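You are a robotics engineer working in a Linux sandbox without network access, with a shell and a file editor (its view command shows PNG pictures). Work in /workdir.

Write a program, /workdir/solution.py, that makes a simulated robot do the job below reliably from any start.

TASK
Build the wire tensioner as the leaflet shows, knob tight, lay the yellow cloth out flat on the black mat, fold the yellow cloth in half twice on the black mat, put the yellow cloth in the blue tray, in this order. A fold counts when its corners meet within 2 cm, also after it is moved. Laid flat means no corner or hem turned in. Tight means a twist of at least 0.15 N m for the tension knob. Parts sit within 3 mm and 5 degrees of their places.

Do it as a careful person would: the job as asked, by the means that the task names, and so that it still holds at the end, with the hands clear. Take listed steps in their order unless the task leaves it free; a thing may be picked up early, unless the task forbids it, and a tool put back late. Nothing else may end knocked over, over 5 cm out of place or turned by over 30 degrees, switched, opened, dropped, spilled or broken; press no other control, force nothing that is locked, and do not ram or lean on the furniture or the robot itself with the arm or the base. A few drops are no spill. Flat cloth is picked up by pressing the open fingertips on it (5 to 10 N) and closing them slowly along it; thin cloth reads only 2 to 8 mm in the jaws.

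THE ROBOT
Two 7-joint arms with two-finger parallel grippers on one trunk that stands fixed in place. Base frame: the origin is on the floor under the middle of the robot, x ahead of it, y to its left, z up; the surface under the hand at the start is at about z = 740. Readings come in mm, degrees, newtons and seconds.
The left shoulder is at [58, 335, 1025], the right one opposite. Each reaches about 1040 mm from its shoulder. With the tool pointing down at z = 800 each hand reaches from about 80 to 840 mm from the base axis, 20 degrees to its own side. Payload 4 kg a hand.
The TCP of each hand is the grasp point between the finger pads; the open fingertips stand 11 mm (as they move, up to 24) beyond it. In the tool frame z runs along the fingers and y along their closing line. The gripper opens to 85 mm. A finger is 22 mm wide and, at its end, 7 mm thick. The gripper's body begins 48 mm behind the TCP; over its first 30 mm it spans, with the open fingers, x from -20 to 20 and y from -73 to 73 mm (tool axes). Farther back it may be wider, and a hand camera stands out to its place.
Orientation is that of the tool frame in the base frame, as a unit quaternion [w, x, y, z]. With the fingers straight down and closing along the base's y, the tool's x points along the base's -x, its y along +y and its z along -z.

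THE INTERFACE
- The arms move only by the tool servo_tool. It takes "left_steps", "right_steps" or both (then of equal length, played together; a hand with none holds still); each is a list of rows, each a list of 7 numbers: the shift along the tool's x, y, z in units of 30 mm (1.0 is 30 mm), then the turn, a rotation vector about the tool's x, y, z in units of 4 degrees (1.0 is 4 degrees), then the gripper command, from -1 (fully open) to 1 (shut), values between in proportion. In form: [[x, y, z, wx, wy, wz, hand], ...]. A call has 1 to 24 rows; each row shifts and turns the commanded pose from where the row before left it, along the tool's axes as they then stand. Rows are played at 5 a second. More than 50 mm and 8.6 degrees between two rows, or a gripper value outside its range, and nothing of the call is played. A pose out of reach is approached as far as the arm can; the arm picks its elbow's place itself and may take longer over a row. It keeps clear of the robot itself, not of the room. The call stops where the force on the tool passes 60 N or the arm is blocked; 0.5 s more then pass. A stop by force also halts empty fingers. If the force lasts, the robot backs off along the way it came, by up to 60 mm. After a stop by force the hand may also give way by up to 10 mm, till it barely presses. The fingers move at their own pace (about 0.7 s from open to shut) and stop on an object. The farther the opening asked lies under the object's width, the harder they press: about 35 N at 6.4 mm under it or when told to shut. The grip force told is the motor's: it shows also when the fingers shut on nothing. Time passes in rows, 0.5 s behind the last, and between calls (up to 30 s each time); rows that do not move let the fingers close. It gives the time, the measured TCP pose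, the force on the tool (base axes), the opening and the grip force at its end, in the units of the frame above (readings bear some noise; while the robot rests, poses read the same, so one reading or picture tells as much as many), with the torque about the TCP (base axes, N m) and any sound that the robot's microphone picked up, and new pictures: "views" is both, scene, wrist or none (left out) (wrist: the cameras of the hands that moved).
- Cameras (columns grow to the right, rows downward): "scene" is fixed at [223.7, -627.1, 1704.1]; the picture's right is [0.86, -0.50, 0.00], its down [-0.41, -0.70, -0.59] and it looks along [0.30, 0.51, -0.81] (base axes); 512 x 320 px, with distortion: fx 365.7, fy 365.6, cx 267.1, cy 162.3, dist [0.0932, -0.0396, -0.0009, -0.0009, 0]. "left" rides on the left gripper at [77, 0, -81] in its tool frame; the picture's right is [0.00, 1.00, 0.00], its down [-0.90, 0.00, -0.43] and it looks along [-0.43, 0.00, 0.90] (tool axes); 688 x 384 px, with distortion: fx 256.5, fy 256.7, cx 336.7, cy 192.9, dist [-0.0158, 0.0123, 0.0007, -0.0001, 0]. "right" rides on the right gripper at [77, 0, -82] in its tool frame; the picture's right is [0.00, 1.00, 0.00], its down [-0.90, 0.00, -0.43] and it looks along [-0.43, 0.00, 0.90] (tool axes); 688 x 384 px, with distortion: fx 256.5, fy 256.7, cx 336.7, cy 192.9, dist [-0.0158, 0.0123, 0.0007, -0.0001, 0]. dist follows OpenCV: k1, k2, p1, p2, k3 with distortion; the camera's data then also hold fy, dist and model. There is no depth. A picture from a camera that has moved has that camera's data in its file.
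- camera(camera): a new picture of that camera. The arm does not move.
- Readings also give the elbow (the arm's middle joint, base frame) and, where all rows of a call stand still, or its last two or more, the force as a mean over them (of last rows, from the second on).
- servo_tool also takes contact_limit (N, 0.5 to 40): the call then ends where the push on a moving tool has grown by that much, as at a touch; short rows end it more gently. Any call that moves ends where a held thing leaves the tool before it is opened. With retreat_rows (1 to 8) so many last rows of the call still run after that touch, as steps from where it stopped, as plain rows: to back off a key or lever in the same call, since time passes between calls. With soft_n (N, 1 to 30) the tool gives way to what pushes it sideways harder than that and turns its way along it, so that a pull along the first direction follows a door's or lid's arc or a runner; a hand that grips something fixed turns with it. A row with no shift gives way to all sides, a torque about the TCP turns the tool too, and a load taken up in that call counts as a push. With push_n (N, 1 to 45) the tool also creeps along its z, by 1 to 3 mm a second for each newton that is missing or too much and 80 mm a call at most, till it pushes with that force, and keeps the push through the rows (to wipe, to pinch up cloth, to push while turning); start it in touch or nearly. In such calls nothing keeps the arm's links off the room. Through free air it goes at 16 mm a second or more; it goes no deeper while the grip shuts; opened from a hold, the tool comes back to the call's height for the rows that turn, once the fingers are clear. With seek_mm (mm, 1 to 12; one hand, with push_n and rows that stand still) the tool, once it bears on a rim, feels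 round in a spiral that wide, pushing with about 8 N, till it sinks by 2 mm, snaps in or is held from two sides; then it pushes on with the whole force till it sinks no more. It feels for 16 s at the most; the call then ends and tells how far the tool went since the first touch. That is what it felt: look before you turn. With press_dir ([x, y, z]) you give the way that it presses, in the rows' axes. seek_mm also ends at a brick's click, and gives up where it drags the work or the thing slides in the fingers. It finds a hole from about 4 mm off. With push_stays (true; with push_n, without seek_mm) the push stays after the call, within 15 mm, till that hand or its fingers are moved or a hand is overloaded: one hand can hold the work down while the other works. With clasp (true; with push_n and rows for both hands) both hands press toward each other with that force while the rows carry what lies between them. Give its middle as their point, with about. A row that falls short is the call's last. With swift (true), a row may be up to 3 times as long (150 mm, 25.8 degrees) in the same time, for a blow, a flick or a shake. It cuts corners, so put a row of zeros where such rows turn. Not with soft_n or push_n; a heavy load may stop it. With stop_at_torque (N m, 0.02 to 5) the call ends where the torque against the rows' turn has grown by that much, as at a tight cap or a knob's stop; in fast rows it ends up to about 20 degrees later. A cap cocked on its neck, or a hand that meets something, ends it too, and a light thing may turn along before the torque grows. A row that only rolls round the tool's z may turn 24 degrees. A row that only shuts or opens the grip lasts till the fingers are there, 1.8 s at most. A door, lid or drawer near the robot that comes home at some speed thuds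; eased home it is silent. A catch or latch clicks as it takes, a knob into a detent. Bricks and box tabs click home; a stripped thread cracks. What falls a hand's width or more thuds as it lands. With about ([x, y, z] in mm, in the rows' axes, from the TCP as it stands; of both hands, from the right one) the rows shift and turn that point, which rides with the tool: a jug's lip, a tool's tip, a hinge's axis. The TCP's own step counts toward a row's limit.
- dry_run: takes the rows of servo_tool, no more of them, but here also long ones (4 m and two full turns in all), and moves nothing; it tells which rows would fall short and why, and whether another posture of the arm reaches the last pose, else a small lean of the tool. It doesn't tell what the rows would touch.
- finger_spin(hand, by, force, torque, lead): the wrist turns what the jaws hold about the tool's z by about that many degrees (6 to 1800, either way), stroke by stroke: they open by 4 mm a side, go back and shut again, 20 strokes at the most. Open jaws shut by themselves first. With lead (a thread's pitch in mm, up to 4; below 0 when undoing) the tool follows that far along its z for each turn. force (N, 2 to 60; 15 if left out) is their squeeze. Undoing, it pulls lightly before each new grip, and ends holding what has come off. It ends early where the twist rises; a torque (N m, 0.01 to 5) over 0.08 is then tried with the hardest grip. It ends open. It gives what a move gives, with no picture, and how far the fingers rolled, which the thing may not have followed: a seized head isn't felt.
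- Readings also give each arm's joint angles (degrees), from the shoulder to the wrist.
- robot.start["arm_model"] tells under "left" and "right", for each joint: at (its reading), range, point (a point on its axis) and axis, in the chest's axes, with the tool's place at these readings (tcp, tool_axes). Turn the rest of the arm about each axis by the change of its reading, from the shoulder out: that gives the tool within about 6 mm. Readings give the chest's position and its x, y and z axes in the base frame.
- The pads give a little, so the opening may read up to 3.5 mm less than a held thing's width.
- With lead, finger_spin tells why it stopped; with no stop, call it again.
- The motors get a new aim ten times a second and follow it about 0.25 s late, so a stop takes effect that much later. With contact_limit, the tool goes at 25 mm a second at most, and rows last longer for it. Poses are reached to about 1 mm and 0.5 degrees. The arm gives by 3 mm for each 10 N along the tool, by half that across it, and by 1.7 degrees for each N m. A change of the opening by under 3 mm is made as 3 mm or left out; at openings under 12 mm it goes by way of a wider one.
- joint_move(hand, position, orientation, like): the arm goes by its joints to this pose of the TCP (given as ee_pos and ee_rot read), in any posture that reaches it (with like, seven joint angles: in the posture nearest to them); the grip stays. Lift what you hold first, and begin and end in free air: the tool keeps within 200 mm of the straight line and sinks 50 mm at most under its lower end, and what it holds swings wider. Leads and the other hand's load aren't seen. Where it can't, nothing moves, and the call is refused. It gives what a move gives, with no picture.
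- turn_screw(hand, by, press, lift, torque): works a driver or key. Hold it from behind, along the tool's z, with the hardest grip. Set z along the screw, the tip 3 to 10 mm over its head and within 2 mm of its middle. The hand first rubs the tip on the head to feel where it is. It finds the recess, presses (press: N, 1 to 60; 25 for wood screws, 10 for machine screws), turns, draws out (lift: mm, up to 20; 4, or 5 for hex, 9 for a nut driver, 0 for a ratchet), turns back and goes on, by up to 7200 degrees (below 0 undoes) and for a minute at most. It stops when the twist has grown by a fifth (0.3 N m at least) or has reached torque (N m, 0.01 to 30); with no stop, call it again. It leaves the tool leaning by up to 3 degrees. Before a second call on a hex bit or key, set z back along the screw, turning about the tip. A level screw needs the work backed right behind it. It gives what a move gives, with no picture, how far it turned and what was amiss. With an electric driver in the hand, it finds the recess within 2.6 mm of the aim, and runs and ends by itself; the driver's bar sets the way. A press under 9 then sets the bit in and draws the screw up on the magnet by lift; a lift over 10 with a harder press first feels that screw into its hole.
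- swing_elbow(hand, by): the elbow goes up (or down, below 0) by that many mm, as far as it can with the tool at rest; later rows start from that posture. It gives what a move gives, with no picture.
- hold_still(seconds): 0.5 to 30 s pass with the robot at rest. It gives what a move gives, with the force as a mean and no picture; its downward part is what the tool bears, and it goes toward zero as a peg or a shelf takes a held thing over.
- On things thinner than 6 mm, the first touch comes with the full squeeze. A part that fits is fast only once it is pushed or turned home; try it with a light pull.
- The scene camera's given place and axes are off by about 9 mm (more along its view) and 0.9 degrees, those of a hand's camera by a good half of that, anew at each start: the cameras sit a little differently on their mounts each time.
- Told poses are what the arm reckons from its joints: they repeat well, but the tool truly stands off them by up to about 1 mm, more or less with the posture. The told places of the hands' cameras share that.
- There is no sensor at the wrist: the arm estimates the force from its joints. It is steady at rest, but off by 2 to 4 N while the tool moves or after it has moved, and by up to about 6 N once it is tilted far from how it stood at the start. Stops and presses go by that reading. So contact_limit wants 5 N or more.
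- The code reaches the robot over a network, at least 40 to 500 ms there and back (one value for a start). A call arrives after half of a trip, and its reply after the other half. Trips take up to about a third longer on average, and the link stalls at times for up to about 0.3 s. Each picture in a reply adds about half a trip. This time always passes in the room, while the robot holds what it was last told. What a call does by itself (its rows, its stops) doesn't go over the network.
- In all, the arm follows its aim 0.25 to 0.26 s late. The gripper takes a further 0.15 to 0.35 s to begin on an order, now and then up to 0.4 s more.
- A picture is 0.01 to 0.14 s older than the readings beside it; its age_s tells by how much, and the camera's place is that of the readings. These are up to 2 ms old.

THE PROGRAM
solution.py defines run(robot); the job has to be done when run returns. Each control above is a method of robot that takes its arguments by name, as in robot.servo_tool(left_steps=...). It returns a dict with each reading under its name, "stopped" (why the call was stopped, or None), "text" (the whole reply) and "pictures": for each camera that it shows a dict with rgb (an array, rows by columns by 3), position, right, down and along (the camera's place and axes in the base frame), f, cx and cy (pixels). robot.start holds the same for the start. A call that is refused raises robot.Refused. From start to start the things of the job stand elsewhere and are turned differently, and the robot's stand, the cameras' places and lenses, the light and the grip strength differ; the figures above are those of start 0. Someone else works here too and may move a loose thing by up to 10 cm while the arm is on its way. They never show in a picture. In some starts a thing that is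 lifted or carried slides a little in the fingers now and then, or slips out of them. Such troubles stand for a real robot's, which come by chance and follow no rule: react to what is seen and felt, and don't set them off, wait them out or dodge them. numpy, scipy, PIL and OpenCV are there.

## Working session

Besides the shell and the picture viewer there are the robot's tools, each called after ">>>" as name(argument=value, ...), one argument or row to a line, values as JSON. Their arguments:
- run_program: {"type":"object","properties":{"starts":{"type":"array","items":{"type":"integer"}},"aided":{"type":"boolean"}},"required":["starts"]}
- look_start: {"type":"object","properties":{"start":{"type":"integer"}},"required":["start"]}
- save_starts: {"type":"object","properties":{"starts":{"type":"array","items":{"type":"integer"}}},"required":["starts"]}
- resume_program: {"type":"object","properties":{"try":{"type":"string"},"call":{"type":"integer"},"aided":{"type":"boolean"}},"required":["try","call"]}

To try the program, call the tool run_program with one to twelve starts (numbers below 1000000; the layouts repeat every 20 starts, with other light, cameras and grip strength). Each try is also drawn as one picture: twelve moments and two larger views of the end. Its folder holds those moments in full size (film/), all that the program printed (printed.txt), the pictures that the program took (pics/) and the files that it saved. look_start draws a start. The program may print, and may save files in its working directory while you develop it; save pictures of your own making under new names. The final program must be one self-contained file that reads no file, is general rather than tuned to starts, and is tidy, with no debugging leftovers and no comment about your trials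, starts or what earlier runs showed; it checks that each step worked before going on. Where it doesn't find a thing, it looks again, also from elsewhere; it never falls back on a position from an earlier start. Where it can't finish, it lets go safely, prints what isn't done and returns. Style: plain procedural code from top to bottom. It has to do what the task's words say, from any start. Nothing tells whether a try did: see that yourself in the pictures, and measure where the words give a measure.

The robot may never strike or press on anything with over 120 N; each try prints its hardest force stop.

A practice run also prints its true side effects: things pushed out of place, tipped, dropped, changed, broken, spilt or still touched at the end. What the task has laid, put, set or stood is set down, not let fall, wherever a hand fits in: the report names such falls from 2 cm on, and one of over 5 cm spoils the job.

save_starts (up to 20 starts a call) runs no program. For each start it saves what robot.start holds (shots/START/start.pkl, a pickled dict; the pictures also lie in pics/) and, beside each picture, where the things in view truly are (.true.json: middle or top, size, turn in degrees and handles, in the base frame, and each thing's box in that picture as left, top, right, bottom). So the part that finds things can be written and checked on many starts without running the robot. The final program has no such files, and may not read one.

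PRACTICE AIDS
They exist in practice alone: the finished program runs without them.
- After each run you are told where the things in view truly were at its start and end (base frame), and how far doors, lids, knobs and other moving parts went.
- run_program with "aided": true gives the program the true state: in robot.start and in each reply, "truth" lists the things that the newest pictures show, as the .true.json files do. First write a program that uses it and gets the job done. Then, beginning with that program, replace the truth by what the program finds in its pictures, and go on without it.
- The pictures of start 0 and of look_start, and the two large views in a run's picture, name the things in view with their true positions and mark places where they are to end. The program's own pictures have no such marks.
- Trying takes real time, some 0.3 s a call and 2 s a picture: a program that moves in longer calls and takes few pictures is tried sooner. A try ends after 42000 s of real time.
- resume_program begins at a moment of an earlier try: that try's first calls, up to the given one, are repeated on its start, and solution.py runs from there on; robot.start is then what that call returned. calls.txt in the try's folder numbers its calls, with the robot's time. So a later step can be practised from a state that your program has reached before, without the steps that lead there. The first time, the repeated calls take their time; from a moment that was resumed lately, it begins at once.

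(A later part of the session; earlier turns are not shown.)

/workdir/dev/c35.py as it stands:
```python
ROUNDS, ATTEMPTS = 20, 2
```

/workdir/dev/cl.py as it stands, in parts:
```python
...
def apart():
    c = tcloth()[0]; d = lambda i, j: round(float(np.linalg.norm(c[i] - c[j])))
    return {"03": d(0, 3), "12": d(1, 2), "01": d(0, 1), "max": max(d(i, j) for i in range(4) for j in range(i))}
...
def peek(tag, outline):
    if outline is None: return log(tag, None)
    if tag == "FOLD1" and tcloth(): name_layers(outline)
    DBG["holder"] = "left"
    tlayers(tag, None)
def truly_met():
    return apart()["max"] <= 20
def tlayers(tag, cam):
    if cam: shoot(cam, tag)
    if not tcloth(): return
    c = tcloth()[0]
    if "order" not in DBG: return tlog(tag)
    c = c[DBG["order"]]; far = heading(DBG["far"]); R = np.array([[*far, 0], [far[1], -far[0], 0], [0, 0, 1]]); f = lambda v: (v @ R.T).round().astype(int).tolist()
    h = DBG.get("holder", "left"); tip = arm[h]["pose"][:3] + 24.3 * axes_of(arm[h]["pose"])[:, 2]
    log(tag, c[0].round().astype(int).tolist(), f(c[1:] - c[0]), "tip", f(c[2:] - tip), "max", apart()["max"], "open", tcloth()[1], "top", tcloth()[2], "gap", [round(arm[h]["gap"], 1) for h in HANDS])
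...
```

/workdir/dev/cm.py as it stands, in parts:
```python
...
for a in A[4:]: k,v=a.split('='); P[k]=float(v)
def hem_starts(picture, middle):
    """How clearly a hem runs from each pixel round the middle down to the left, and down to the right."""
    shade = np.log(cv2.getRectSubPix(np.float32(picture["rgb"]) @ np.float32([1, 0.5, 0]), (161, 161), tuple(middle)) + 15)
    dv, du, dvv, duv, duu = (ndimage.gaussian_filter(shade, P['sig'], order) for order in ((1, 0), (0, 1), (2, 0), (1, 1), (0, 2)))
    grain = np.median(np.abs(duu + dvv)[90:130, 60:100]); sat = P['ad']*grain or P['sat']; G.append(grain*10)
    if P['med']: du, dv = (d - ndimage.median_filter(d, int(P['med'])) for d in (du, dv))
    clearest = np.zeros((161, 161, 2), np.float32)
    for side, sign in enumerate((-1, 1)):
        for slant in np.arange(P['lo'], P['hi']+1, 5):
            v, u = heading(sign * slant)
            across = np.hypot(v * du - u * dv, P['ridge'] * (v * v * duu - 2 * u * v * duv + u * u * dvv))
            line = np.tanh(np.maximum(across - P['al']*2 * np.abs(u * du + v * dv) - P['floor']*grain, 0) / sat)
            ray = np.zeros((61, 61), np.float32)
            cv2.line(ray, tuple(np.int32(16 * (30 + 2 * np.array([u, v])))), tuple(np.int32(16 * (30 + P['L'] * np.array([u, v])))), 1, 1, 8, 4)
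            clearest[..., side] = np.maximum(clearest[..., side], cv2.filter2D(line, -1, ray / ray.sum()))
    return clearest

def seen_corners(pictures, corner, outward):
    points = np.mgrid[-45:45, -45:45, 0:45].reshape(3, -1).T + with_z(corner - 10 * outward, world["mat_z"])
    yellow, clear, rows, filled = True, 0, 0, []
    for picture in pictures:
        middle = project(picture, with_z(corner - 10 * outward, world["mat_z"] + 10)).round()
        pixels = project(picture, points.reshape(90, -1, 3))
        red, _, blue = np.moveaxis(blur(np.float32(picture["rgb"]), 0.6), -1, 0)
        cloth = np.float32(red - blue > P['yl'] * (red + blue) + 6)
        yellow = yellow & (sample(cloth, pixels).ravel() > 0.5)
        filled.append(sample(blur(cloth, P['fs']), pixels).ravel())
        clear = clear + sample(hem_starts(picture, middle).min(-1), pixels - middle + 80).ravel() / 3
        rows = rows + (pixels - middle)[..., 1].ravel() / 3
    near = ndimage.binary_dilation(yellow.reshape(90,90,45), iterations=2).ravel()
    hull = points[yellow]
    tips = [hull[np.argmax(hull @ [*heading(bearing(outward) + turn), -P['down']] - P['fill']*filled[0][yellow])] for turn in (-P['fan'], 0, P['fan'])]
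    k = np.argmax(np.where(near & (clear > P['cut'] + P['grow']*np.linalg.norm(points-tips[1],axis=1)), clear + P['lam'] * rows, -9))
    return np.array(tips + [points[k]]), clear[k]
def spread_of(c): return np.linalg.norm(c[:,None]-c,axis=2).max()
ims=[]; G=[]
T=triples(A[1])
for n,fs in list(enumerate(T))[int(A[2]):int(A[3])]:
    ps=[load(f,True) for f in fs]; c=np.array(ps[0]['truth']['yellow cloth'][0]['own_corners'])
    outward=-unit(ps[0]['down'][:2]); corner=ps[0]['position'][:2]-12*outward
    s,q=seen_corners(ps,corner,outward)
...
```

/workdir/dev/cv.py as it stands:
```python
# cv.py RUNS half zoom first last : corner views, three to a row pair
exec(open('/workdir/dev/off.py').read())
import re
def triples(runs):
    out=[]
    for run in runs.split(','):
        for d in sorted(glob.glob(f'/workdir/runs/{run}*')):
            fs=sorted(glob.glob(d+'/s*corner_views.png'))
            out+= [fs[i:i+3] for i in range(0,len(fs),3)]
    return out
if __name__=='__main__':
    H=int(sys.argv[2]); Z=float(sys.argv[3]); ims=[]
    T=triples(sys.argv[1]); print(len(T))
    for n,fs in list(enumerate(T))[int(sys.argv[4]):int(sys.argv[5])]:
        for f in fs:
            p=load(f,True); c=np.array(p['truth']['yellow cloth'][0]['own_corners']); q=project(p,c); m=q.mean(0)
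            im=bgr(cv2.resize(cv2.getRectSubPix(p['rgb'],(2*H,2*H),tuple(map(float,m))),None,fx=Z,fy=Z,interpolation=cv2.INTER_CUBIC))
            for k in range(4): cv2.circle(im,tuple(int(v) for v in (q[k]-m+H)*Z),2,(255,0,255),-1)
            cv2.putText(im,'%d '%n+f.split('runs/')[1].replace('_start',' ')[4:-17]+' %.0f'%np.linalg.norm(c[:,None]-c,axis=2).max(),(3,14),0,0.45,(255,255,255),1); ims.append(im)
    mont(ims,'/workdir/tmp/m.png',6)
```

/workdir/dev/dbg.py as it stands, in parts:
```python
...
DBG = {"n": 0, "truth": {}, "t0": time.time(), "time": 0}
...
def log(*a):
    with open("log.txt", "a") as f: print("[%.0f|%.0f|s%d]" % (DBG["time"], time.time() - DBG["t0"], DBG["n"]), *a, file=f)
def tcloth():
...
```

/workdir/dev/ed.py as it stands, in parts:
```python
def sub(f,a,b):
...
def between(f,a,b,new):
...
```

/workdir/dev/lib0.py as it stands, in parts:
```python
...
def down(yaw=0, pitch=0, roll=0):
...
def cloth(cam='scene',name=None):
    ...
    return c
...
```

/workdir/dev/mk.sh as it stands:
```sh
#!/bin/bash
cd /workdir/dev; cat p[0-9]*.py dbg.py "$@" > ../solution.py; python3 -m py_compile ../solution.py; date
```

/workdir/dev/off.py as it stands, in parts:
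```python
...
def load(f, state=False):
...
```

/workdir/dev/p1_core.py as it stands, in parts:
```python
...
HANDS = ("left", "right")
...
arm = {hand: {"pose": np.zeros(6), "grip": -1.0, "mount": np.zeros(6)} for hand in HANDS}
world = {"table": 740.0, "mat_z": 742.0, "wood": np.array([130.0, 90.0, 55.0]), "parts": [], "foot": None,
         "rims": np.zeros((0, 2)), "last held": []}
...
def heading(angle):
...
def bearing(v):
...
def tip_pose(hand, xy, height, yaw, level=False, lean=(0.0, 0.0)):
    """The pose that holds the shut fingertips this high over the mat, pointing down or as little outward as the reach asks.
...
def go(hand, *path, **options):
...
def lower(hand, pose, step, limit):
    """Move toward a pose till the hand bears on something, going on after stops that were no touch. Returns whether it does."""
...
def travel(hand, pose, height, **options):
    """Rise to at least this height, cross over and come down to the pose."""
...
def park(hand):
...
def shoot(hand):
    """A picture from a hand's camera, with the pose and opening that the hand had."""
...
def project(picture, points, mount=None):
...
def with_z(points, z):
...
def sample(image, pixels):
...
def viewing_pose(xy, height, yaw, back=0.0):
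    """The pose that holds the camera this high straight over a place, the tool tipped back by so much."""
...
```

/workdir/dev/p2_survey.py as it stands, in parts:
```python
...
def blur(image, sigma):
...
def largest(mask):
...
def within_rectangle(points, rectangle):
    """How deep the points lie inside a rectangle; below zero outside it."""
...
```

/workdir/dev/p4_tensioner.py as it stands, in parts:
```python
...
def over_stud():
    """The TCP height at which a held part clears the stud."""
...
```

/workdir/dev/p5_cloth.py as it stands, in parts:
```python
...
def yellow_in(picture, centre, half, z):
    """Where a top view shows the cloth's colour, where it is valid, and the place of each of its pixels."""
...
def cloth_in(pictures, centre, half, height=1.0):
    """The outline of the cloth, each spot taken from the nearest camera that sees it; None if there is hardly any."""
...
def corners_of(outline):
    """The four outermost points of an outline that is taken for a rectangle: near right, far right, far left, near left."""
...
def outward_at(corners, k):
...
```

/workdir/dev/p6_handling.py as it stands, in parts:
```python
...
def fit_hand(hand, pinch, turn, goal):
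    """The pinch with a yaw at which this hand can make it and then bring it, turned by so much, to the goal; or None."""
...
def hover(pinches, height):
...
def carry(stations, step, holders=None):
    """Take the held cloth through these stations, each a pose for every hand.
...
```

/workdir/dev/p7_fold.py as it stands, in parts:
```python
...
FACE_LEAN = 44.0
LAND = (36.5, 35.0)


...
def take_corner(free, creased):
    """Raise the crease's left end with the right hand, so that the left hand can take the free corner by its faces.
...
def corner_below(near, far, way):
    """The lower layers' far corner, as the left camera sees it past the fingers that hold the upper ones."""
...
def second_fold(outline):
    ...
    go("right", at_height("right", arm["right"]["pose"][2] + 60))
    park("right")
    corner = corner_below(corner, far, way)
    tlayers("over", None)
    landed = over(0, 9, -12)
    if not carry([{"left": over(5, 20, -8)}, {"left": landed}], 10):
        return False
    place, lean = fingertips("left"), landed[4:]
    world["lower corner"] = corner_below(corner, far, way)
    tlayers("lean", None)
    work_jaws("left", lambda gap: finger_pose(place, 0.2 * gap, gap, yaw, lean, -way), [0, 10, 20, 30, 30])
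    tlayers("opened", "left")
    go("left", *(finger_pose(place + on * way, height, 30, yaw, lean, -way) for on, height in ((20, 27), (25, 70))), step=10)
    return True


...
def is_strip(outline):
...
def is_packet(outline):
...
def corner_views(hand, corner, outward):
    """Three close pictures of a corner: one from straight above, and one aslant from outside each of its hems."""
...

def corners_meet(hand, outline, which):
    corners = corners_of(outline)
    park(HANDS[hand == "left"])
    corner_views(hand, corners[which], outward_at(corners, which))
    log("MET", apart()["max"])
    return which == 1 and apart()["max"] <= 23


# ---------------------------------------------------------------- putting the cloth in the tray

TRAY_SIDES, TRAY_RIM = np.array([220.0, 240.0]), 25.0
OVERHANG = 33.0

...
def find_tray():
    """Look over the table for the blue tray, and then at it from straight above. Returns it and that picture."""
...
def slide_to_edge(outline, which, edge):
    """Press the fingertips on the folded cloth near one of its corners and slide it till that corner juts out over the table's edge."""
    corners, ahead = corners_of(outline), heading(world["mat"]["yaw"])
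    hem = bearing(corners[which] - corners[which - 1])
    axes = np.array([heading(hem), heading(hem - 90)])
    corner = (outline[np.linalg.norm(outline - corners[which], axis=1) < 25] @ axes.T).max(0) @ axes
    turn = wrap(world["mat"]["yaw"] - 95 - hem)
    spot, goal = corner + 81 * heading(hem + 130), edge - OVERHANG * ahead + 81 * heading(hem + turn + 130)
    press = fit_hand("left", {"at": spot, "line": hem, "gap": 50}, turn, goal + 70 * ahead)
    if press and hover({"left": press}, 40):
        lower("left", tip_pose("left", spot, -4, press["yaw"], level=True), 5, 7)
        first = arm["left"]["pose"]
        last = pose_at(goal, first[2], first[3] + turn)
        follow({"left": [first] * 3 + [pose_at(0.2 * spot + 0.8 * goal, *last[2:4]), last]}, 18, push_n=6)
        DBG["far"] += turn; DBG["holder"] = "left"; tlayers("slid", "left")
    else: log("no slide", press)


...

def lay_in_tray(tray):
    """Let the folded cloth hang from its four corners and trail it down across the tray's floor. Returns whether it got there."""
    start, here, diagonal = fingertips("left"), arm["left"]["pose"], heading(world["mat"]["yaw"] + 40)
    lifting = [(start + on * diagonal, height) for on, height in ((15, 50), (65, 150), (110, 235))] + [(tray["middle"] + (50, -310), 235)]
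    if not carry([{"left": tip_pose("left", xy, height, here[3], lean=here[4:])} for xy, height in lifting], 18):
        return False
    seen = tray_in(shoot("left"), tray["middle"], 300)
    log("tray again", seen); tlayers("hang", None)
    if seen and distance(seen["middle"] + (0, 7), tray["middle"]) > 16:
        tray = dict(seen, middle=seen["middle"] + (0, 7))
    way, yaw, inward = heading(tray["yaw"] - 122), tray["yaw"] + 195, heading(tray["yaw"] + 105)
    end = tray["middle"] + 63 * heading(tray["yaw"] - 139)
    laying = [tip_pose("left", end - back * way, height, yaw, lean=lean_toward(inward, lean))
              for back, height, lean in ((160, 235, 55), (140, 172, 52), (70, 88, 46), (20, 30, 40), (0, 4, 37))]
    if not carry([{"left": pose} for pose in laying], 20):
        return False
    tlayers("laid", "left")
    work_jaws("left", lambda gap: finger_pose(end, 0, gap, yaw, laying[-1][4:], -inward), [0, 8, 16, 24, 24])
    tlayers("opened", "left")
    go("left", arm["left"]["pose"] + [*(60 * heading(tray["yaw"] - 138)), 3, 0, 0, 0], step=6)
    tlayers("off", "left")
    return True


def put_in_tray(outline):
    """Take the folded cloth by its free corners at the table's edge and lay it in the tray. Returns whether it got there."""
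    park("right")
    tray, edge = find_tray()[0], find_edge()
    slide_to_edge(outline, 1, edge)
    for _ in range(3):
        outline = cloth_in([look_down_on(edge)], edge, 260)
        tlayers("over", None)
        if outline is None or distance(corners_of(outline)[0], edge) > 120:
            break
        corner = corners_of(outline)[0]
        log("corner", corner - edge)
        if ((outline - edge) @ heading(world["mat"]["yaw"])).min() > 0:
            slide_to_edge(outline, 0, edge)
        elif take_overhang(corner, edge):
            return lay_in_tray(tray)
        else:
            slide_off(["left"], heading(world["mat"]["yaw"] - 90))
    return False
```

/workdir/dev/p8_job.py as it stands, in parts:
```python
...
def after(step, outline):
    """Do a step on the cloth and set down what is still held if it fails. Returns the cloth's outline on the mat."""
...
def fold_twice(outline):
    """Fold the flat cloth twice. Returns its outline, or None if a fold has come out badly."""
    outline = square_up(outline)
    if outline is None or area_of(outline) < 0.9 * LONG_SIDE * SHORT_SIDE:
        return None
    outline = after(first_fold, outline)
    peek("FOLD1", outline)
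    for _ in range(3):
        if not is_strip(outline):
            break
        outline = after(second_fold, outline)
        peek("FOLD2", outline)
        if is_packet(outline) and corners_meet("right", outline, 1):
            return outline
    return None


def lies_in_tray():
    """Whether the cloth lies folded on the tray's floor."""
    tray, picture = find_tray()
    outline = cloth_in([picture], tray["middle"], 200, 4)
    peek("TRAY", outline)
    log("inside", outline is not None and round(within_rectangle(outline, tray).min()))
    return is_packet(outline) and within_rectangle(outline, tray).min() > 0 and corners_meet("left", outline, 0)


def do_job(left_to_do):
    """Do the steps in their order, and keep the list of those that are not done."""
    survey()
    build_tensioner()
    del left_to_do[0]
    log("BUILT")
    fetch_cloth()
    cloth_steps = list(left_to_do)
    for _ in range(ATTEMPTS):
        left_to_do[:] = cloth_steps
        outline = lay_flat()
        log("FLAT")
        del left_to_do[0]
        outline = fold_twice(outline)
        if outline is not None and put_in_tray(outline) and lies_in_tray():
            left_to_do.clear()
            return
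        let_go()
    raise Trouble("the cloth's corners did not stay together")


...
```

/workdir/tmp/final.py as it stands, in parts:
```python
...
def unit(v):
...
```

View /workdir/tmp/m.png

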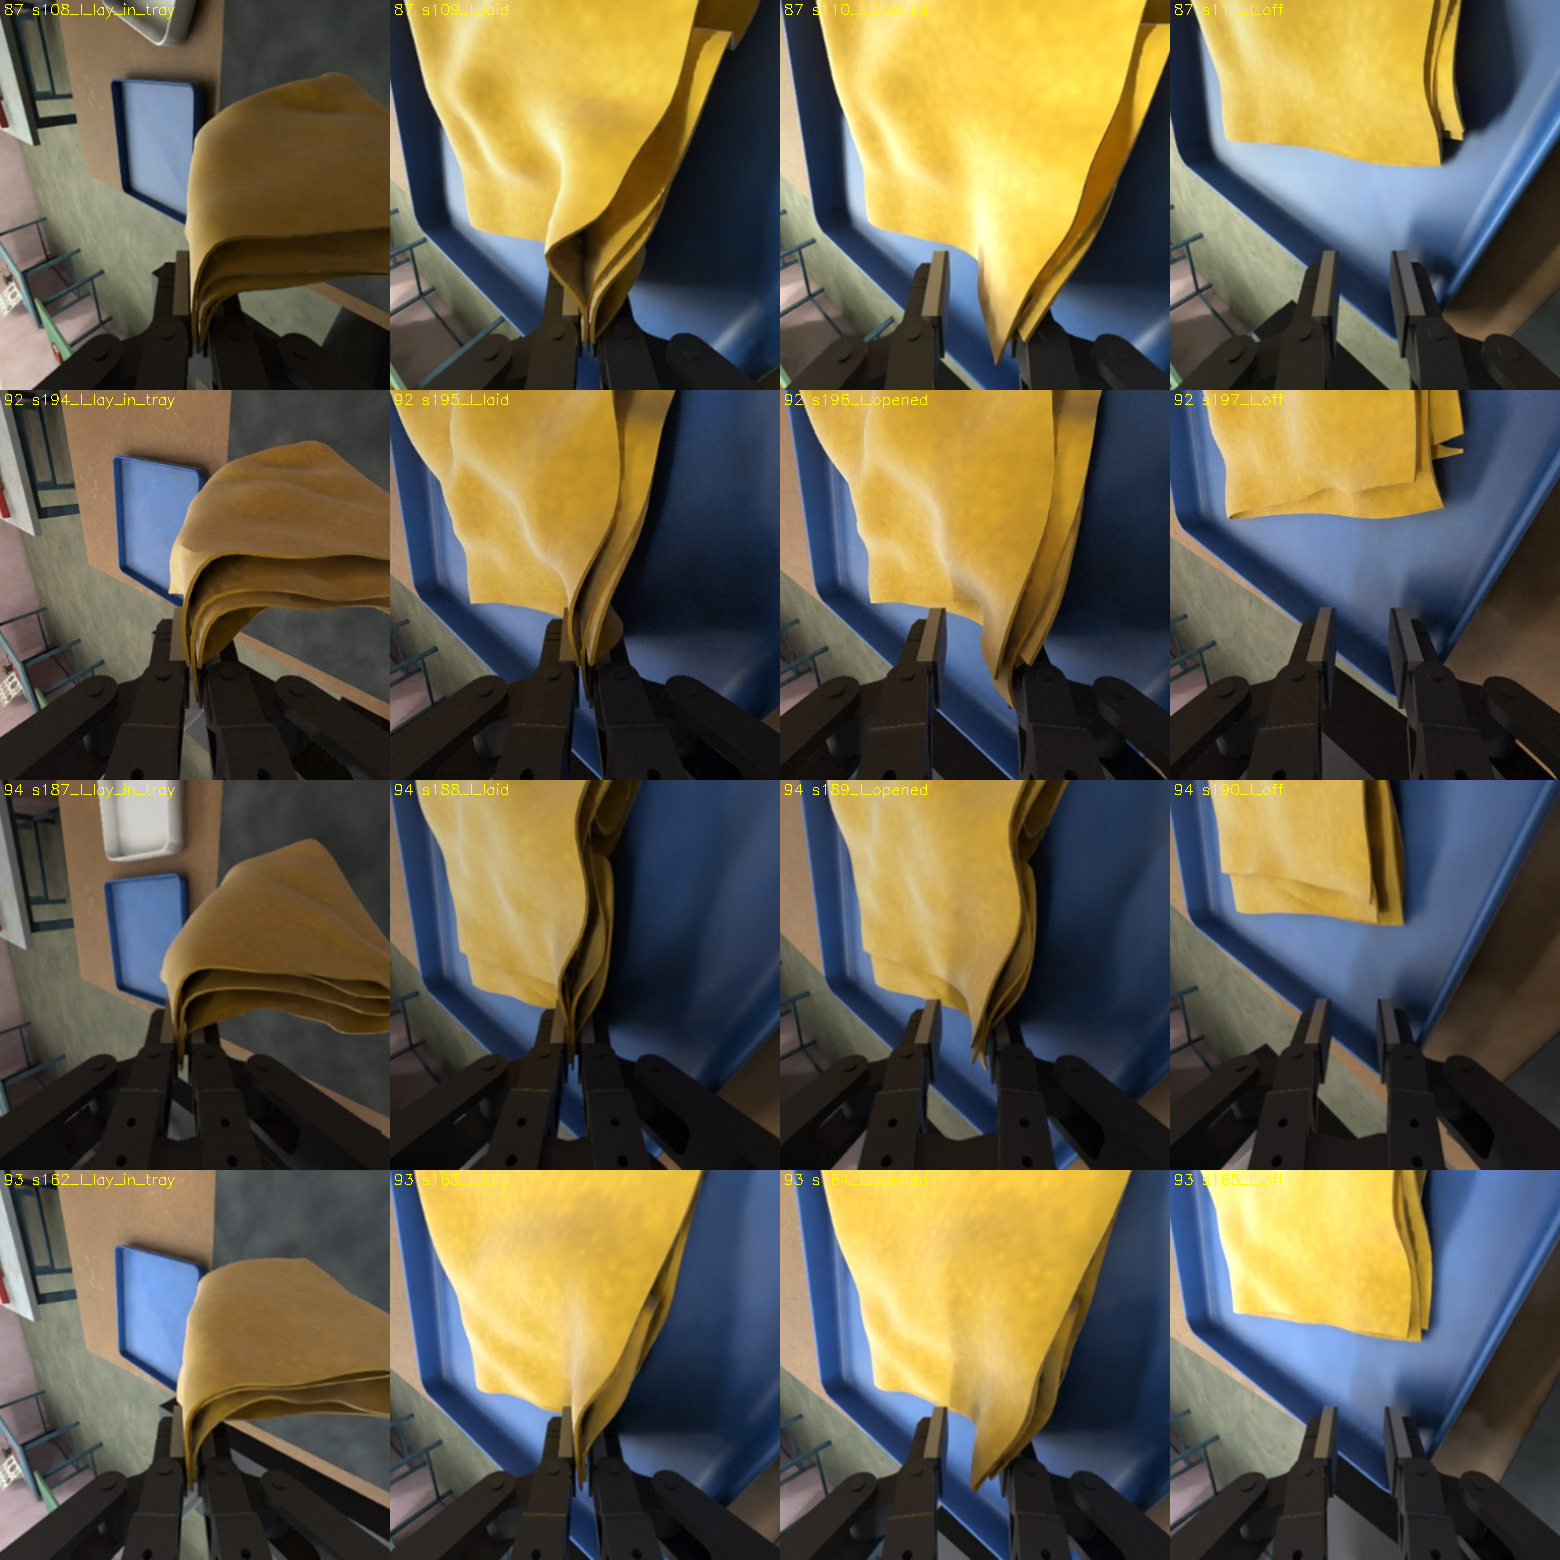

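```bash
cd /workdir/dev; mkdir -p old/ctx16; cp p[1-8]_*.py cl.py dbg.py c35.py old/ctx16/; sed -n '60,237p' p6_handling.py; sed -n '/^def look_at_mat/,$p' p5_cloth.py; cat c35.py; sed -n '/^def lower/,/^def camera_frame/p' p1_core.py | head -150
```

```text
def fingertips(hand):
    """The place over which the hand's shut fingertips stand."""
    return (arm[hand]["pose"][:3] + tip_reach(0) * axes_of(arm[hand]["pose"])[:, 2])[:2]


def gripping(hands):
    return all(0.6 < arm[hand]["gap"] < 30 for hand in hands)


def hover(pinches, height):
    for hand, pinch in pinches.items():
        arm[hand]["grip"] = grip_for(pinch["gap"])
    poses = {hand: tip_pose(hand, pinch["at"], height, pinch["yaw"], level=True) for hand, pinch in pinches.items()}
    return cross_over(poses, over_stud(), step=48)


def pinch_up(pinches, above=28):
    """Press the open fingertips on the cloth and shut them along it. Returns whether every hand has hold of it."""
    if not hover(pinches, above):
        log("hover missed", [(arm[h]["pose"], pinches[h]) for h in pinches])
        return False
    follow({hand: [tip_pose(hand, pinch["at"], 1, pinch["yaw"], level=True)] for hand, pinch in pinches.items()}, 5, contact_limit=8)
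    sweep_jaws(pinches, False, PINCH_FORCE)
    log("pinched", [(h, arm[h]["gap"], arm[h]["pose"].round()) for h in pinches])
    return gripping(pinches)


def finger_pose(xy, height, gap, yaw, lean, toward):
    """The pose with the inner edge of the fingertip that lies toward this side this high over a place."""
    pose = pose_at(xy, world["mat_z"] + height, yaw, lean)
    axes = axes_of(pose)
    pose[:3] -= tip_reach(gap) * axes[:, 2] + gap / 2 * axes[:, 1] * np.sign(axes[:2, 1] @ toward)
    return pose


def work_jaws(hand, pose_for, gaps, **options):
    """Take the jaws from the first of these openings through the others, the hand moving as the poses that go with them do."""
    arm[hand]["grip"] = grip_for(gaps[-1])
    rows = [row_between(pose_for(before), pose_for(gap), grip_for(gap)) for before, gap in zip(gaps, gaps[1:])]
    if note(bot.servo_tool(**{hand + "_steps": rows}, **options))["stopped"]:
        set_jaws({hand: gaps[-1]})


def take_folded_edge(hand, spot, inward, yaw, first, layers):
    """Set one fingertip on a spot of the cloth and sweep the folded edge up against it with the other. Returns whether it is held.

    The hand leans just so much that the one finger bears the load while the other skims the mat."""
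    def pose_for(gap, height=0.0):
        return finger_pose(spot, height, gap, yaw, lean_toward(inward, min(np.degrees(0.9 * layers / (gap + 7)), 10)), inward)

    arm[hand]["grip"] = grip_for(first)
    if not travel(hand, pose_for(first, 40), over_stud(), step=48):
        return False
    lower(hand, pose_for(first, 2), 5, 8)
    work_jaws(hand, pose_for, [first] * 3 + list(np.linspace(first, 0, 15)) + [0], push_n=8)
    log("edge", arm[hand]["gap"]); shoot(hand, "edge")
    return gripping([hand])


def carry(stations, step, holders=None):
    """Take the held cloth through these stations, each a pose for every hand.

    Returns whether the hands, or the holders among them, have come to the last one and still hold it."""
    hands = list(stations[0])
    for attempt in range(5):
        follow({hand: [poses[hand] for poses in stations] for hand in hands}, step)
        misses = [max(miss(hand, poses[hand]) for hand in hands) for poses in stations]
        if misses[-1] < 10 or not gripping(holders or hands):
            break
        log("short", [(stations[-1][h].round(), arm[h]["pose"].round(), arm[h]["joints"].round()) for h in hands], DBG["reply"]["text"].split("time_s")[0][:200])
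        stations = stations[min(np.argmin(misses) + attempt % 2, len(stations) - 1):]
    return gripping(holders or hands) and misses[-1] < 25


def let_go():
    """Set down on the mat whatever the hands still hold, and open them."""
    holders = [hand for hand in HANDS if gripping([hand])]
    if len(holders) == 1 and arm[holders[0]]["pose"][2] > world["mat_z"] + 50:
        hand = holders[0]
        other = HANDS[hand == "left"]
        park(other)
        drape(hand, arm[hand]["pose"][3], arm[hand]["pose"][2] - world["mat_z"])
    elif holders:
        follow({hand: [tip_pose(hand, arm[hand]["pose"], 8, arm[hand]["pose"][3])] for hand in holders}, 20, contact_limit=8)
    set_jaws({hand: 60 for hand in HANDS})


# ---------------------------------------------------------------- laying the cloth out flat

def drape_line(hand):
    """Where this hand ends when it drapes the cloth across the mat, and the direction in which it goes."""
    middle = world["mat"]["middle"]
    return np.array([min(middle[0] + 150, 700), middle[1] + 10 + 130 * SIDE[hand]]), heading(38 * SIDE[hand])


def drape(hand, yaw, length):
    """Let the cloth hang from one hand and trail it out over the mat, so that its lowest corner ends up showing."""
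    end, way = drape_line(hand)
    run = min(length + 110, 500)
    here = arm[hand]["pose"]
    lifted = [tip_pose(hand, here, 150, here[3]), tip_pose(hand, (here[:2] + end - run * way) / 2, length, (here[3] + yaw) / 2)]
    lifted = [pose for pose in lifted if pose[2] > here[2]]
    stations = [(run, length), (run - 45, length - 25), (45, 45), (0, 6)]
    carry([{hand: pose} for pose in lifted + [tip_pose(hand, end - back * way, height, yaw) for back, height in stations]], 35)
    world["last held"] = [end]
    set_jaws({hand: 50})


def heap_in(picture, centre, half):
    """The outline of the heap of cloth in this picture, or None."""
    outline = cloth_in([picture], centre, half, 20)
    return outline if outline is not None and area_of(outline) > 6000 else None


def note_rims(picture):
    """Add the pale or blue things that stand beside the mat to those that the fingers keep off."""
    rgb, valid, origin = top_view(picture, world["mat"]["middle"] + (120, 220), 320, world["table"] + 35, 3.0)
    points = origin + 3.0 * np.argwhere(valid & (rgb[..., 2] > 0.75 * rgb[..., 0] + 10))
    camera = picture["position"]
    on_table = points + (points - camera[:2]) * 35 / (camera[2] - world["table"] - 35)
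    world["rims"] = np.vstack([world["rims"], points[within_rectangle(on_table, world["mat"]) < -8]])


def find_heap():
    """Look over the table for the cloth. Returns the hand on its side, and its outline."""
    for hand, y in (("left", 340), ("left", 120), ("left", 540), ("right", -150), ("right", -400)):
        xy = np.array([min(world["mat"]["middle"][0], 540), world["mat"]["middle"][1] + y])
        arm[hand]["grip"] = -1.0
        park(HANDS[hand == "left"])
        travel(hand, viewing_pose(xy, world["table"] + 440, 90 * SIDE[hand], 10), over_stud(), step=48, within=15)
        picture = shoot(hand)
        note_rims(picture)
        heap = heap_in(picture, xy + (80, 0), 400)
        if heap is not None:
            return hand, heap
    raise Trouble("the yellow cloth was not found")


def corner_pinch(hand, heap, inset):
    """Look from straight above at the heap's near corner on the mat's side. Returns a pinch on it, or None."""
    outward = heading(-135 * SIDE[hand])
    corner = heap[np.argmax(heap @ outward)]
    for _ in range(4):
        yaw = wrist_yaws(hand, corner, bearing(heap.mean(0) - corner) + 90 * SIDE[hand], 360.0) or [180 * SIDE[hand]]
        travel(hand, viewing_pose(corner, world["table"] + 270, yaw[0], 15), over_stud(), step=48, within=15)
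        heap = heap_in(shoot(hand), corner, 300)
        if heap is None:
            return None
        before, corner = corner, heap[np.argmax(heap @ outward - 0.2 * np.linalg.norm(heap - corner, axis=1))]
        if distance(corner, before) < 20:
            inward = unit(heap.mean(0) - corner)
            pinch = pinch_from(corner + inset * inward, inward, gap=38)
            return dict(pinch, yaw=yaw[0] + wrap(pinch["line"] + 90 - yaw[0], 180))
    return None


def fetch_cloth():
    """Pinch the heap by a corner and tow it out over the mat, so that the hems beside that corner come to lie straight."""
    for attempt in range(8):
        hand, heap = find_heap()
        pinch = corner_pinch(hand, heap, 20 + 7 * attempt)
        if pinch is None:
            continue
        if pinch_up({hand: pinch}, 60):
            start = pinch["at"]
            end = np.array([min(world["mat"]["middle"][0] + 20, 560), world["mat"]["middle"][1] - 150 * SIDE[hand]])
            turn = wrap(bearing(start - end) - pinch["line"])
            stations = ((0, 60, 0), (0.12, 130, 0), (0.55, 130, 0), (0.9, 65, 10), (1.06, 50, 30), (1, 8, 30))
            if carry([{hand: tip_pose(hand, start + share * (end - start), height, pinch["yaw"] + min(2 * share, 1) * turn,
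                                      lean=lean_toward(end - start, lean))} for share, height, lean in stations], 25):
                set_jaws({hand: 50})
                return
        let_go()
    raise Trouble("the yellow cloth could not be picked up")


def look_at_mat():
    """Look down on the mat with both hands. Returns the cloth's outline, or None."""
    poses = {}
    for hand in HANDS:
        arm[hand]["grip"] = -1.0
        xy = (min(world["mat"]["middle"][0], 560), world["mat"]["middle"][1] + 10 + 100 * SIDE[hand])
        poses[hand] = viewing_pose(xy, world["table"] + 380, 90 * SIDE[hand], 10)
    if not cross_over(poses, over_stud(), step=48, within=15) or any(map(contorted, HANDS)):
        for hand in HANDS:
            park(hand)
        cross_over(poses, over_stud(), step=48, within=15)
    return cloth_in([shoot(hand) for hand in HANDS], world["mat"]["middle"], 330)
ROUNDS, ATTEMPTS = 20, 2
def lower(hand, pose, step, limit):
    """Move toward a pose till the hand bears on something, going on after stops that were no touch. Returns whether it does."""
    for _ in range(4):
        before = arm[hand]["pose"].copy()
        if not follow({hand: [pose]}, step, contact_limit=limit):
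            return False
        if miss(hand, before) < 2.5 or miss(hand, pose) < 5:
            break
    return True


def at_height(hand, z):
    pose = arm[hand]["pose"].copy()
    pose[2] = z
    return pose


def travel(hand, pose, height, **options):
    """Rise to at least this height, cross over and come down to the pose."""
    path = [at_height(hand, height)] if arm[hand]["pose"][2] < height - 3 else []
    if pose[2] < height:
        path.append(pose_at(pose, height, pose[3], pose[4:]))
    return go(hand, *path, pose, **options)


def cross_over(poses, height, **options):
    """The same for several hands at once."""
    paths = {}
    for hand, pose in poses.items():
        paths[hand] = [at_height(hand, max(height, arm[hand]["pose"][2])), pose_at(pose, max(height, pose[2]), pose[3], pose[4:]), pose]
    return move(paths, **options)


def set_jaws(gaps, rows=1, **options):
    """Bring the jaws to these openings, evenly over so many rows."""
    steps = {}
    for hand, gap in gaps.items():
        grips = np.linspace(arm[hand]["grip"], grip_for(gap), rows + 1)[1:]
        steps[hand + "_steps"] = [[0.0] * 6 + [float(g)] for g in grips]
        arm[hand]["grip"] = grip_for(gap)
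    return note(bot.servo_tool(**steps, **options))


def hold(hand, rows, **options):
    """Rows that stand still, for the options that press or feel."""
    return note(bot.servo_tool(**{hand + "_steps": [[0.0] * 6 + [arm[hand]["grip"]]] * rows}, **options))


def roll(hand, angle, step, **options):
    """Turn the hand about its own axis, clockwise as seen from behind it. Returns why it stopped, or None."""
    count = int(np.ceil(abs(angle) / step))
    rows = [[0.0] * 5 + [float(angle / count / 4), arm[hand]["grip"]]] * count
    return note(bot.servo_tool(**{hand + "_steps": rows}, **options))["stopped"]


def rest(seconds=0.5):
    return note(bot.hold_still(seconds=seconds))


def park_pose(hand):
    return pose_at([380, 430 * SIDE[hand]], 1060, 90 * SIDE[hand])


def reset_posture(hand):
    """Bring the arm by its joints to its parking pose, elbow up and wrist well inside its range.

    Where it finds no way, the hand first goes in line with the forearm, from where the wrist can bend to either side."""
    pose = park_pose(hand)
    x, y, z, w = Rotation.from_matrix(axes_of(pose)).as_quat()
    for _ in range(3):
        try:
            note(bot.joint_move(hand=hand, position=[float(v) for v in pose[:3]], orientation=[w, x, y, z],
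                                like=[-35, 12, -25, 98, 5, 72, 85]))
            return
        except bot.Refused:
            here = arm[hand]["pose"]
            wrist = here[:3] - WRIST_BEHIND_TCP * axes_of(here)[:, 2]
            forearm = unit(wrist - arm[hand]["elbow"])
            straight = pose_at(wrist, wrist[2], here[3], lean_toward(forearm, min(np.degrees(np.arccos(-forearm[2])), 85)))
            straight[:3] += WRIST_BEHIND_TCP * axes_of(straight)[:, 2]
            go(hand, straight, step=48, within=15)
            log("straight", arm[hand]["joints"], arm[hand]["pose"])


def contorted(hand):
    """Whether the wrist or the elbow has swung over to its other side."""
    joints = arm[hand]["joints"]
    return joints[5] < 20 or abs(joints[4]) > 80 or abs(joints[2]) > 100


def park(hand):
    if not travel(hand, park_pose(hand), 960, step=48, within=15) or contorted(hand):
        log("posture", hand, arm[hand]["joints"], arm[hand]["pose"])
        reset_posture(hand)


def feel_surface(hand, xy):
    """The height of the bare surface here, by a touch with the shut fingers."""
    yaw = arm[hand]["pose"][3]
    arm[hand]["grip"] = 1.0
    travel(hand, pose_at(xy, world["table"] + 45, yaw), 900)
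    if not follow({hand: [pose_at(xy, world["table"] + 5, yaw)]}, 2.5, contact_limit=7):
        raise Trouble("no surface under the hand")
    return arm[hand]["pose"][2] - tip_reach(0)


# ---------------------------------------------------------------- cameras

def shoot(hand):
    """A picture from a hand's camera, with the pose and opening that the hand had."""
    picture = dict(bot.camera(camera=hand)["pictures"][hand], hand=hand, gap=arm[hand]["gap"])
    offset, turn = arm[hand]["camera"]
    axes = np.column_stack([picture["right"], picture["down"], picture["along"]]) @ turn.T
    picture["pose"] = pose_from(picture["position"] - axes @ offset, axes, arm[hand]["pose"][3])
    return picture


def note_cameras(reply):
    """Keep where each camera is meant to sit in its tool's frame."""
    for hand in HANDS:
        picture, pose = reply["pictures"][hand], arm[hand]["pose"]
        seen_axes = np.column_stack([picture["right"], picture["down"], picture["along"]])
        arm[hand]["camera"] = (axes_of(pose).T @ (picture["position"] - pose[:3]), axes_of(pose).T @ seen_axes)


def camera_frame(picture, mount=None):
```

```bash
cd /workdir/dev; python3 - <<'E'
from ed import *
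f='p7_fold.py'
s=open(f).read()
a=s.index('def corners_meet('); b=s.index('# ---------------------------------------------------------------- putting')
new='''def hem_starts(picture, middle):
    """For the pixels round a middle, how clearly a hem runs from each both down to the left and down to the right."""
    shade = np.log(cv2.getRectSubPix(np.float32(picture["rgb"] @ [1, 0.5, 0]), (161, 161), tuple(middle)) + 15)
    dv, du, dvv, duv, duu = (ndimage.gaussian_filter(shade, 0.9, order) for order in ((1, 0), (0, 1), (2, 0), (1, 1), (0, 2)))
    du, dv = (slope - ndimage.median_filter(slope, 15) for slope in (du, dv))
    grain, clearest = np.median(np.abs(duu + dvv)[90:130, 60:100]) + 1e-4, {-1: 0, 1: 0}
    for side in clearest:
        for slant in range(22, 73, 5):
            v, u = heading(side * slant)
            across = np.hypot(v * du - u * dv, 1.5 * (v * v * duu - 2 * u * v * duv + u * u * dvv))
            line = np.tanh(np.maximum(across - 2 * np.abs(u * du + v * dv) - grain, 0) / (3 * grain))
            ray = cv2.line(np.zeros((51, 51)), *(np.int32(16 * (25 + reach * np.array([u, v]))) for reach in (2, 24)), 1, shift=4)
            clearest[side] = np.maximum(clearest[side], cv2.filter2D(np.float32(line), -1, ray / ray.sum()))
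    return np.minimum(*clearest.values())


def tips_seen(hand, corner, outward):
    """Look closely at a corner of the folded cloth. Returns the outermost tips there and, last, the top layer's."""
    centre = with_z(corner - 10 * outward, world["mat_z"])
    points, yellow, clear, rows = centre + np.moveaxis(np.mgrid[-45:45, -45:45, 0:45], 0, -1), True, 0, 0
    for picture in corner_views(hand, corner, outward):
        middle, pixels = project(picture, centre + (0, 0, 10)).round(), project(picture, points)
        red, _, blue = np.moveaxis(sample(blur(np.float32(picture["rgb"]), 0.6), pixels), -1, 0)
        yellow = yellow & (red - blue > 0.3 * (red + blue) + 6)
        clear = clear + sample(hem_starts(picture, middle), pixels - middle + 80) / 3
        rows = rows + (pixels - middle)[..., 1] / 3
    ranks = [np.where(largest(yellow), points @ [*heading(bearing(outward) + turn), -0.25], -np.inf) for turn in (-30, 0, 30)]
    ranks.append(np.where(ndimage.binary_dilation(yellow, iterations=2) & (clear > 0.65), clear + 0.02 * rows, clear - 9))
    return points.reshape(-1, 3)[[np.argmax(rank) for rank in ranks]]


def spread_of(points):
    return np.linalg.norm(points[:, None] - points, axis=-1).max()


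def pat(hand, corner, outward):
    """Brush the shut fingers outward just over a corner's raised tips and press them down."""
    press = fit_hand(hand, {"at": corner - 24 * outward, "line": bearing(outward), "gap": 0}, 0, corner - 90 * outward)
    if press and hover({hand: dict(press, at=corner - 90 * outward)}, 60):
        poses = [tip_pose(hand, corner - back * outward, height, press["yaw"]) for back, height in ((85, 28), (55, 19), (26, 16), (24, 2))]
        go(hand, *poses[:-1], step=8)
        lower(hand, poses[-1], 4, 6)
    else: log("no pat", press)


def settled_tips(hand, outline, which):
    """The tips at one of the folded cloth's corners, after a pat if they stand up, and the directions in which its hems run out."""
    corners = corners_of(outline)
    outward = outward_at(corners, which)
    park(HANDS[hand == "left"])
    tips = tips_seen(hand, corners[which], outward)
    for _ in range(2):
        if spread_of(tips) > MEET - 3 and np.ptp(tips[:, 2]) > 8:
            tlayers("PAT%d" % spread_of(tips), None)
            pat(hand, tips[1, :2], outward)
            tips = tips_seen(hand, tips[1, :2], outward)
    tlayers("TIPS%d" % spread_of(tips), None)
    return tips, np.array([heading(bearing(outward) + turn) for turn in (45, -45)])


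def corners_meet(tips, hems):
    """Whether these tips lie close to each other and to the bottom corner, which the upper layers cover."""
    bottom = with_z(((tips[:, :2] @ hems.T).max(0) - world["covered"]) @ hems, tips[:, 2].min())
    log("MET", apart()["max"], "seen", round(spread_of(tips), 1), "with bottom", round(spread_of(np.vstack([tips, bottom])), 1), "covered", world["covered"], "bottom err", tbottom(bottom, hems))
    return spread_of(np.vstack([tips, bottom])) < MEET


'''
open(f,'w').write(s[:a]+new+s[b:])
sub(f,'LAND = (36.5, 35.0)','LAND = (36.5, 35.0)\nMEET = 19.0')
sub(f,'world["lower corner"] = corner_below(corner, far, way)','world["bottom corner"] = corner_below(corner, far, way) - 3.5 * far - 4 * way')
sub(f,'OVERHANG = 33.0','OVERHANG = 33.0')
sub(f,'''    spot, goal = corner + 81 * heading(hem + 130), edge - OVERHANG * ahead + 81 * heading(hem + turn + 130)
''','''    overhang = OVERHANG + 0.6 * world["covered"][1]
    spot, goal = corner + 81 * heading(hem + 130), edge - overhang * ahead + 81 * heading(hem + turn + 130)
''')
sub(f,'''def lay_in_tray(tray):
''','''def left_behind(edge):
    """Whether the right camera, looking in under the lifted corners, sees a layer still lying at the table's edge."""
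    arm["right"]["grip"] = -1.0
    travel("right", viewing_pose(edge + (240, -230), world["table"] + 270, -48, -12), over_stud(), step=48, within=15)
    yellow = yellow_in(shoot("right"), edge + (22, 32), 14, world["mat_z"])[0]
    tlayers("behind%.2f" % yellow.mean(), None)
    park("right")
    return yellow.mean() > 0.4


def lay_in_tray(tray, edge):
''')
sub(f,'''    lifting = [(start + on * diagonal, height) for on, height in ((15, 50), (65, 150), (110, 235))] + [(tray["middle"] + (50, -310), 235)]
    if not carry([{"left": tip_pose("left", xy, height, here[3], lean=here[4:])} for xy, height in lifting], 18):
        return False
''','''    places = [(start + on * diagonal, height) for on, height in ((24, 70), (65, 150), (110, 235))] + [(tray["middle"] + (50, -310), 235)]
    lifting = [{"left": tip_pose("left", xy, height, here[3], lean=here[4:])} for xy, height in places]
    if not carry(lifting[:1], 18) or left_behind(edge) or not carry(lifting[1:], 18):
        return False
''')
sub(f,'return lay_in_tray(tray)','return lay_in_tray(tray, edge)')
sub(f,'heading(tray["yaw"] - 122)','heading(tray["yaw"] - 126)')
sub(f,'63 * heading(tray["yaw"] - 139)','67 * heading(tray["yaw"] - 140)')
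sub(f,'60 * heading(tray["yaw"] - 138)','58 * heading(tray["yaw"] - 138)')
f='p8_job.py'
between(f,'    peek("FOLD1", outline)','def do_job','''    peek("FOLD1", outline)
    if not is_strip(outline) or spread_of(settled_tips("right", outline, 1)[0]) > MEET:
        return None
    for _ in range(3):
        if is_strip(outline):
            outline = after(second_fold, outline)
            peek("FOLD2", outline)
    if not is_packet(outline):
        return None
    tips, hems = settled_tips("right", outline, 1)
    world["covered"] = ((tips[:, :2] - world["bottom corner"]) @ hems.T).max(0)
    return outline if corners_meet(tips, hems) else None


def lies_in_tray():
    """Whether the cloth lies in the tray with its corners together."""
    tray, picture = find_tray()
    outline = cloth_in([picture], tray["middle"], 200, 4)
    peek("TRAY", outline)
    log("inside", outline is not None and round(within_rectangle(outline, tray).min()))
    world["covered"] = world["covered"] + CREEP
    return is_packet(outline) and within_rectangle(outline, tray).min() > -6 and corners_meet(*settled_tips("left", outline, 0))


''')
sub('p7_fold.py','OVERHANG = 33.0','OVERHANG, CREEP = 33.0, 1.5')
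E
cat ed.py; sed -n '1,45p' p8_job.py; grep -n "world = \|world.update\|\"last held\"" p*.py; sed -n '/^def largest/,/^def /p' p1_core.py; cat cl.py
```

```text
def sub(f,a,b):
    s=open(f).read(); assert s.count(a)==1,(f,a,s.count(a)); open(f,'w').write(s.replace(a,b))
def between(f,a,b,new):
    s=open(f).read(); i=s.index(a); j=s.index(b,i) if b else len(s); open(f,'w').write(s[:i]+new+s[j:])


# ---------------------------------------------------------------- the job

ATTEMPTS = 10


def after(step, outline):
    """Do a step on the cloth and set down what is still held if it fails. Returns the cloth's outline on the mat."""
    if not step(outline):
        log("FAIL", step.__name__)
        let_go()
    return look_at_mat()


def fold_twice(outline):
    """Fold the flat cloth twice. Returns its outline, or None if a fold has come out badly."""
    outline = square_up(outline)
    if outline is None or area_of(outline) < 0.9 * LONG_SIDE * SHORT_SIDE:
        return None
    outline = after(first_fold, outline)
    peek("FOLD1", outline)
    if not is_strip(outline) or spread_of(settled_tips("right", outline, 1)[0]) > MEET:
        return None
    for _ in range(3):
        if is_strip(outline):
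            outline = after(second_fold, outline)
            peek("FOLD2", outline)
    if not is_packet(outline):
        return None
    tips, hems = settled_tips("right", outline, 1)
    world["covered"] = ((tips[:, :2] - world["bottom corner"]) @ hems.T).max(0)
    return outline if corners_meet(tips, hems) else None


def lies_in_tray():
    """Whether the cloth lies in the tray with its corners together."""
    tray, picture = find_tray()
    outline = cloth_in([picture], tray["middle"], 200, 4)
    peek("TRAY", outline)
    log("inside", outline is not None and round(within_rectangle(outline, tray).min()))
    world["covered"] = world["covered"] + CREEP
    return is_packet(outline) and within_rectangle(outline, tray).min() > -6 and corners_meet(*settled_tips("left", outline, 0))


p1_core.py:21:world = {"table": 740.0, "mat_z": 742.0, "wood": np.array([130.0, 90.0, 55.0]), "parts": [], "foot": None,
p1_core.py:22:         "rims": np.zeros((0, 2)), "last held": []}
p6_handling.py:166:    world["last held"] = [end]
p6_handling.py:337:    world["last held"] = [end + (depth - hanging) * forward + (0, SIDE[hand] * half) for hand in HANDS]
p6_handling.py:369:    return any(distance(tip["at"], place) < 75 for place in world["last held"])
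def variant(robot):
    return int(abs(robot.start["left_ee_pos"][0] * 10 + robot.start["right_ee_pos"][1] * 10))
def tlog(tag):
    c = tcloth()
    if c: log(tag, c[0].round().astype(int).tolist(), c[1], c[2], [round(arm[h]["gap"], 1) for h in HANDS])
def apart():
    c = tcloth()[0]; d = lambda i, j: round(float(np.linalg.norm(c[i] - c[j])))
    return {"03": d(0, 3), "12": d(1, 2), "01": d(0, 1), "max": max(d(i, j) for i in range(4) for j in range(i))}
def tsee(tag, cam="right"):
    truth_of(bot.camera(camera=cam)); tlog(tag)
def flatness():
    c, share, top = tcloth(); s = np.linalg.norm(np.roll(c, -1, 0) - c, axis=1)
    return "open %.2f top %.0f short" % (share, top - 742), (np.array([300, 340, 300, 340]) - s).round().astype(int).tolist()
def both(tag):
    for hand in HANDS: shoot(hand, tag)
def tshear():
    c = tcloth()[0][:, :2]; q = c - c.mean(0); c = c[[int(np.argmax(q @ k)) for k in ((-1, -1), (1, -1), (1, 1), (-1, 1))]]
    return shear_of(np.roll(c, int(distance(c[0], c[1]) > distance(c[1], c[2])), 0))
def closeups(corner, out, tag, views=((15, 150, 10), (85, 140, 20))):
    arm["left"]["grip"] = -1.0
    for n, (off, h, back) in enumerate(views):
        yaw = wrist_yaws("left", corner, out + 180, 360.0)
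        if not yaw: continue
        pose = viewing_pose(corner + off * heading(out), world["table"] + h, yaw[0], back)
        if not reaches("left", pose) or room_for_hand(pose[:2], pose[3], 85, [], [(world["leaflet"], -35)]) < 8: log("no closeup", n); continue
        travel("left", pose, over_stud(), step=48, within=15); shoot("left", tag + "_d%d" % n)
def peek(tag, outline):
    if outline is None: return log(tag, None)
    if tag == "FOLD1" and tcloth(): name_layers(outline)
    DBG["holder"] = "left"
    tlayers(tag, None)
def truly_met():
    return apart()["max"] <= 20
def tlayers(tag, cam):
    if cam: shoot(cam, tag)
    if not tcloth(): return
    c = tcloth()[0]
    if "order" not in DBG: return tlog(tag)
    c = c[DBG["order"]]; far = heading(DBG["far"]); R = np.array([[*far, 0], [far[1], -far[0], 0], [0, 0, 1]]); f = lambda v: (v @ R.T).round().astype(int).tolist()
    h = DBG.get("holder", "left"); tip = arm[h]["pose"][:3] + 24.3 * axes_of(arm[h]["pose"])[:, 2]
    log(tag, c[0].round().astype(int).tolist(), f(c[1:] - c[0]), "tip", f(c[2:] - tip), "max", apart()["max"], "open", tcloth()[1], "top", tcloth()[2], "gap", [round(arm[h]["gap"], 1) for h in HANDS])
def name_layers(outline):
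    c = tcloth()[0]; o = np.argsort(c[:, 1]); a, b = sorted(o[:2], key=lambda i: c[i, 2])
    near = lambda i: min(o[2:], key=lambda j: (abs(i - j) == 2))
    DBG["order"] = [a, b, near(b), near(a)]; k = corners_of(outline); DBG["far"] = bearing(k[1] - k[0]); DBG["holder"] = "left"
def tear(tag, k, end, outward, missing):
    if not tcloth(): return log(tag, k, round(missing, 1))
    t = tcloth()[0]; j = int(np.argmin([distance(end, q) for q in t]))
    if j % 2 or missing > 5: log(tag, k, "own", j, "missing %.1f in %.0f z %.0f" % (missing, (end - t[j, :2]) @ outward, t[j, 2] - 743))
```

```bash
cd /workdir/dev; grep -A6 "^def largest" p*.py; python3 - <<'E'
from ed import *
sub('p7_fold.py','''    corners = corners_of(outline)
    if not take_corner(corners[2], corners[3]):''','''    corners = corners_of(outline)
    world["bottom corner"] = corners[1]
    if not take_corner(corners[2], corners[3]):''')
sub('cl.py','''def truly_met():
    return apart()["max"] <= 20
''','''def tbottom(bottom, hems):
    return (hems @ (bottom - tcloth()[0][DBG["order"][0]])[:2]).round()
''')
open('c35.py','w').write('ROUNDS, ATTEMPTS = 22, 3\n')
E
cat > t_tips.py <<'E'
import sys
A=sys.argv; __name__='x'
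exec(open('/workdir/dev/cv.py').read())
for n,fs in enumerate(triples(A[1])):
    ps=[load(f,True) for f in fs]; c=np.array(ps[0]['truth']['yellow cloth'][0]['own_corners'])
    outward=-unit(ps[0]['down'][:2]); corner=ps[0]['position'][:2]-12*outward
    corner_views=lambda *a: ps
    t=time.time(); s=tips_seen('x',corner,outward); print('%d/%d'%(round(spread_of(s)),round(spread_of(c))),end=' ')
print(time.time()-t)
E
python3 t_tips.py 104; ./mk.sh cl.py c35.py; python3 strip.py
```

```text
p2_survey.py:def largest(mask):
p2_survey.py-    labels, count = ndimage.label(mask)
p2_survey.py-    return labels == 1 + np.argmax(np.bincount(labels.ravel())[1:]) if count else mask
p2_survey.py-
p2_survey.py-
p2_survey.py-def rectangle_of(mask, origin, scale):
p2_survey.py-    """The smallest rectangle round a mask of a top view: middle, sides, and the bearing of its first side (within 45)."""
14/14 19/20 11/11 13/15 18/18 4/19 22/23 7/13 14/13 10/16 9/17 30/29 19/16 25/22 29/30 11/14 10/11 52/52 16/16 22/21 39/58 24/23 18/17 14/14 21/21 15/16 19/18 19/19 7/10 15/14 13/16 0.5118107795715332
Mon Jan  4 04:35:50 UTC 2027
undefined: []
unused: ['rest']
long lines: [217, 876, 1475, 1878, 1986, 2072, 2119] lines 2225
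```

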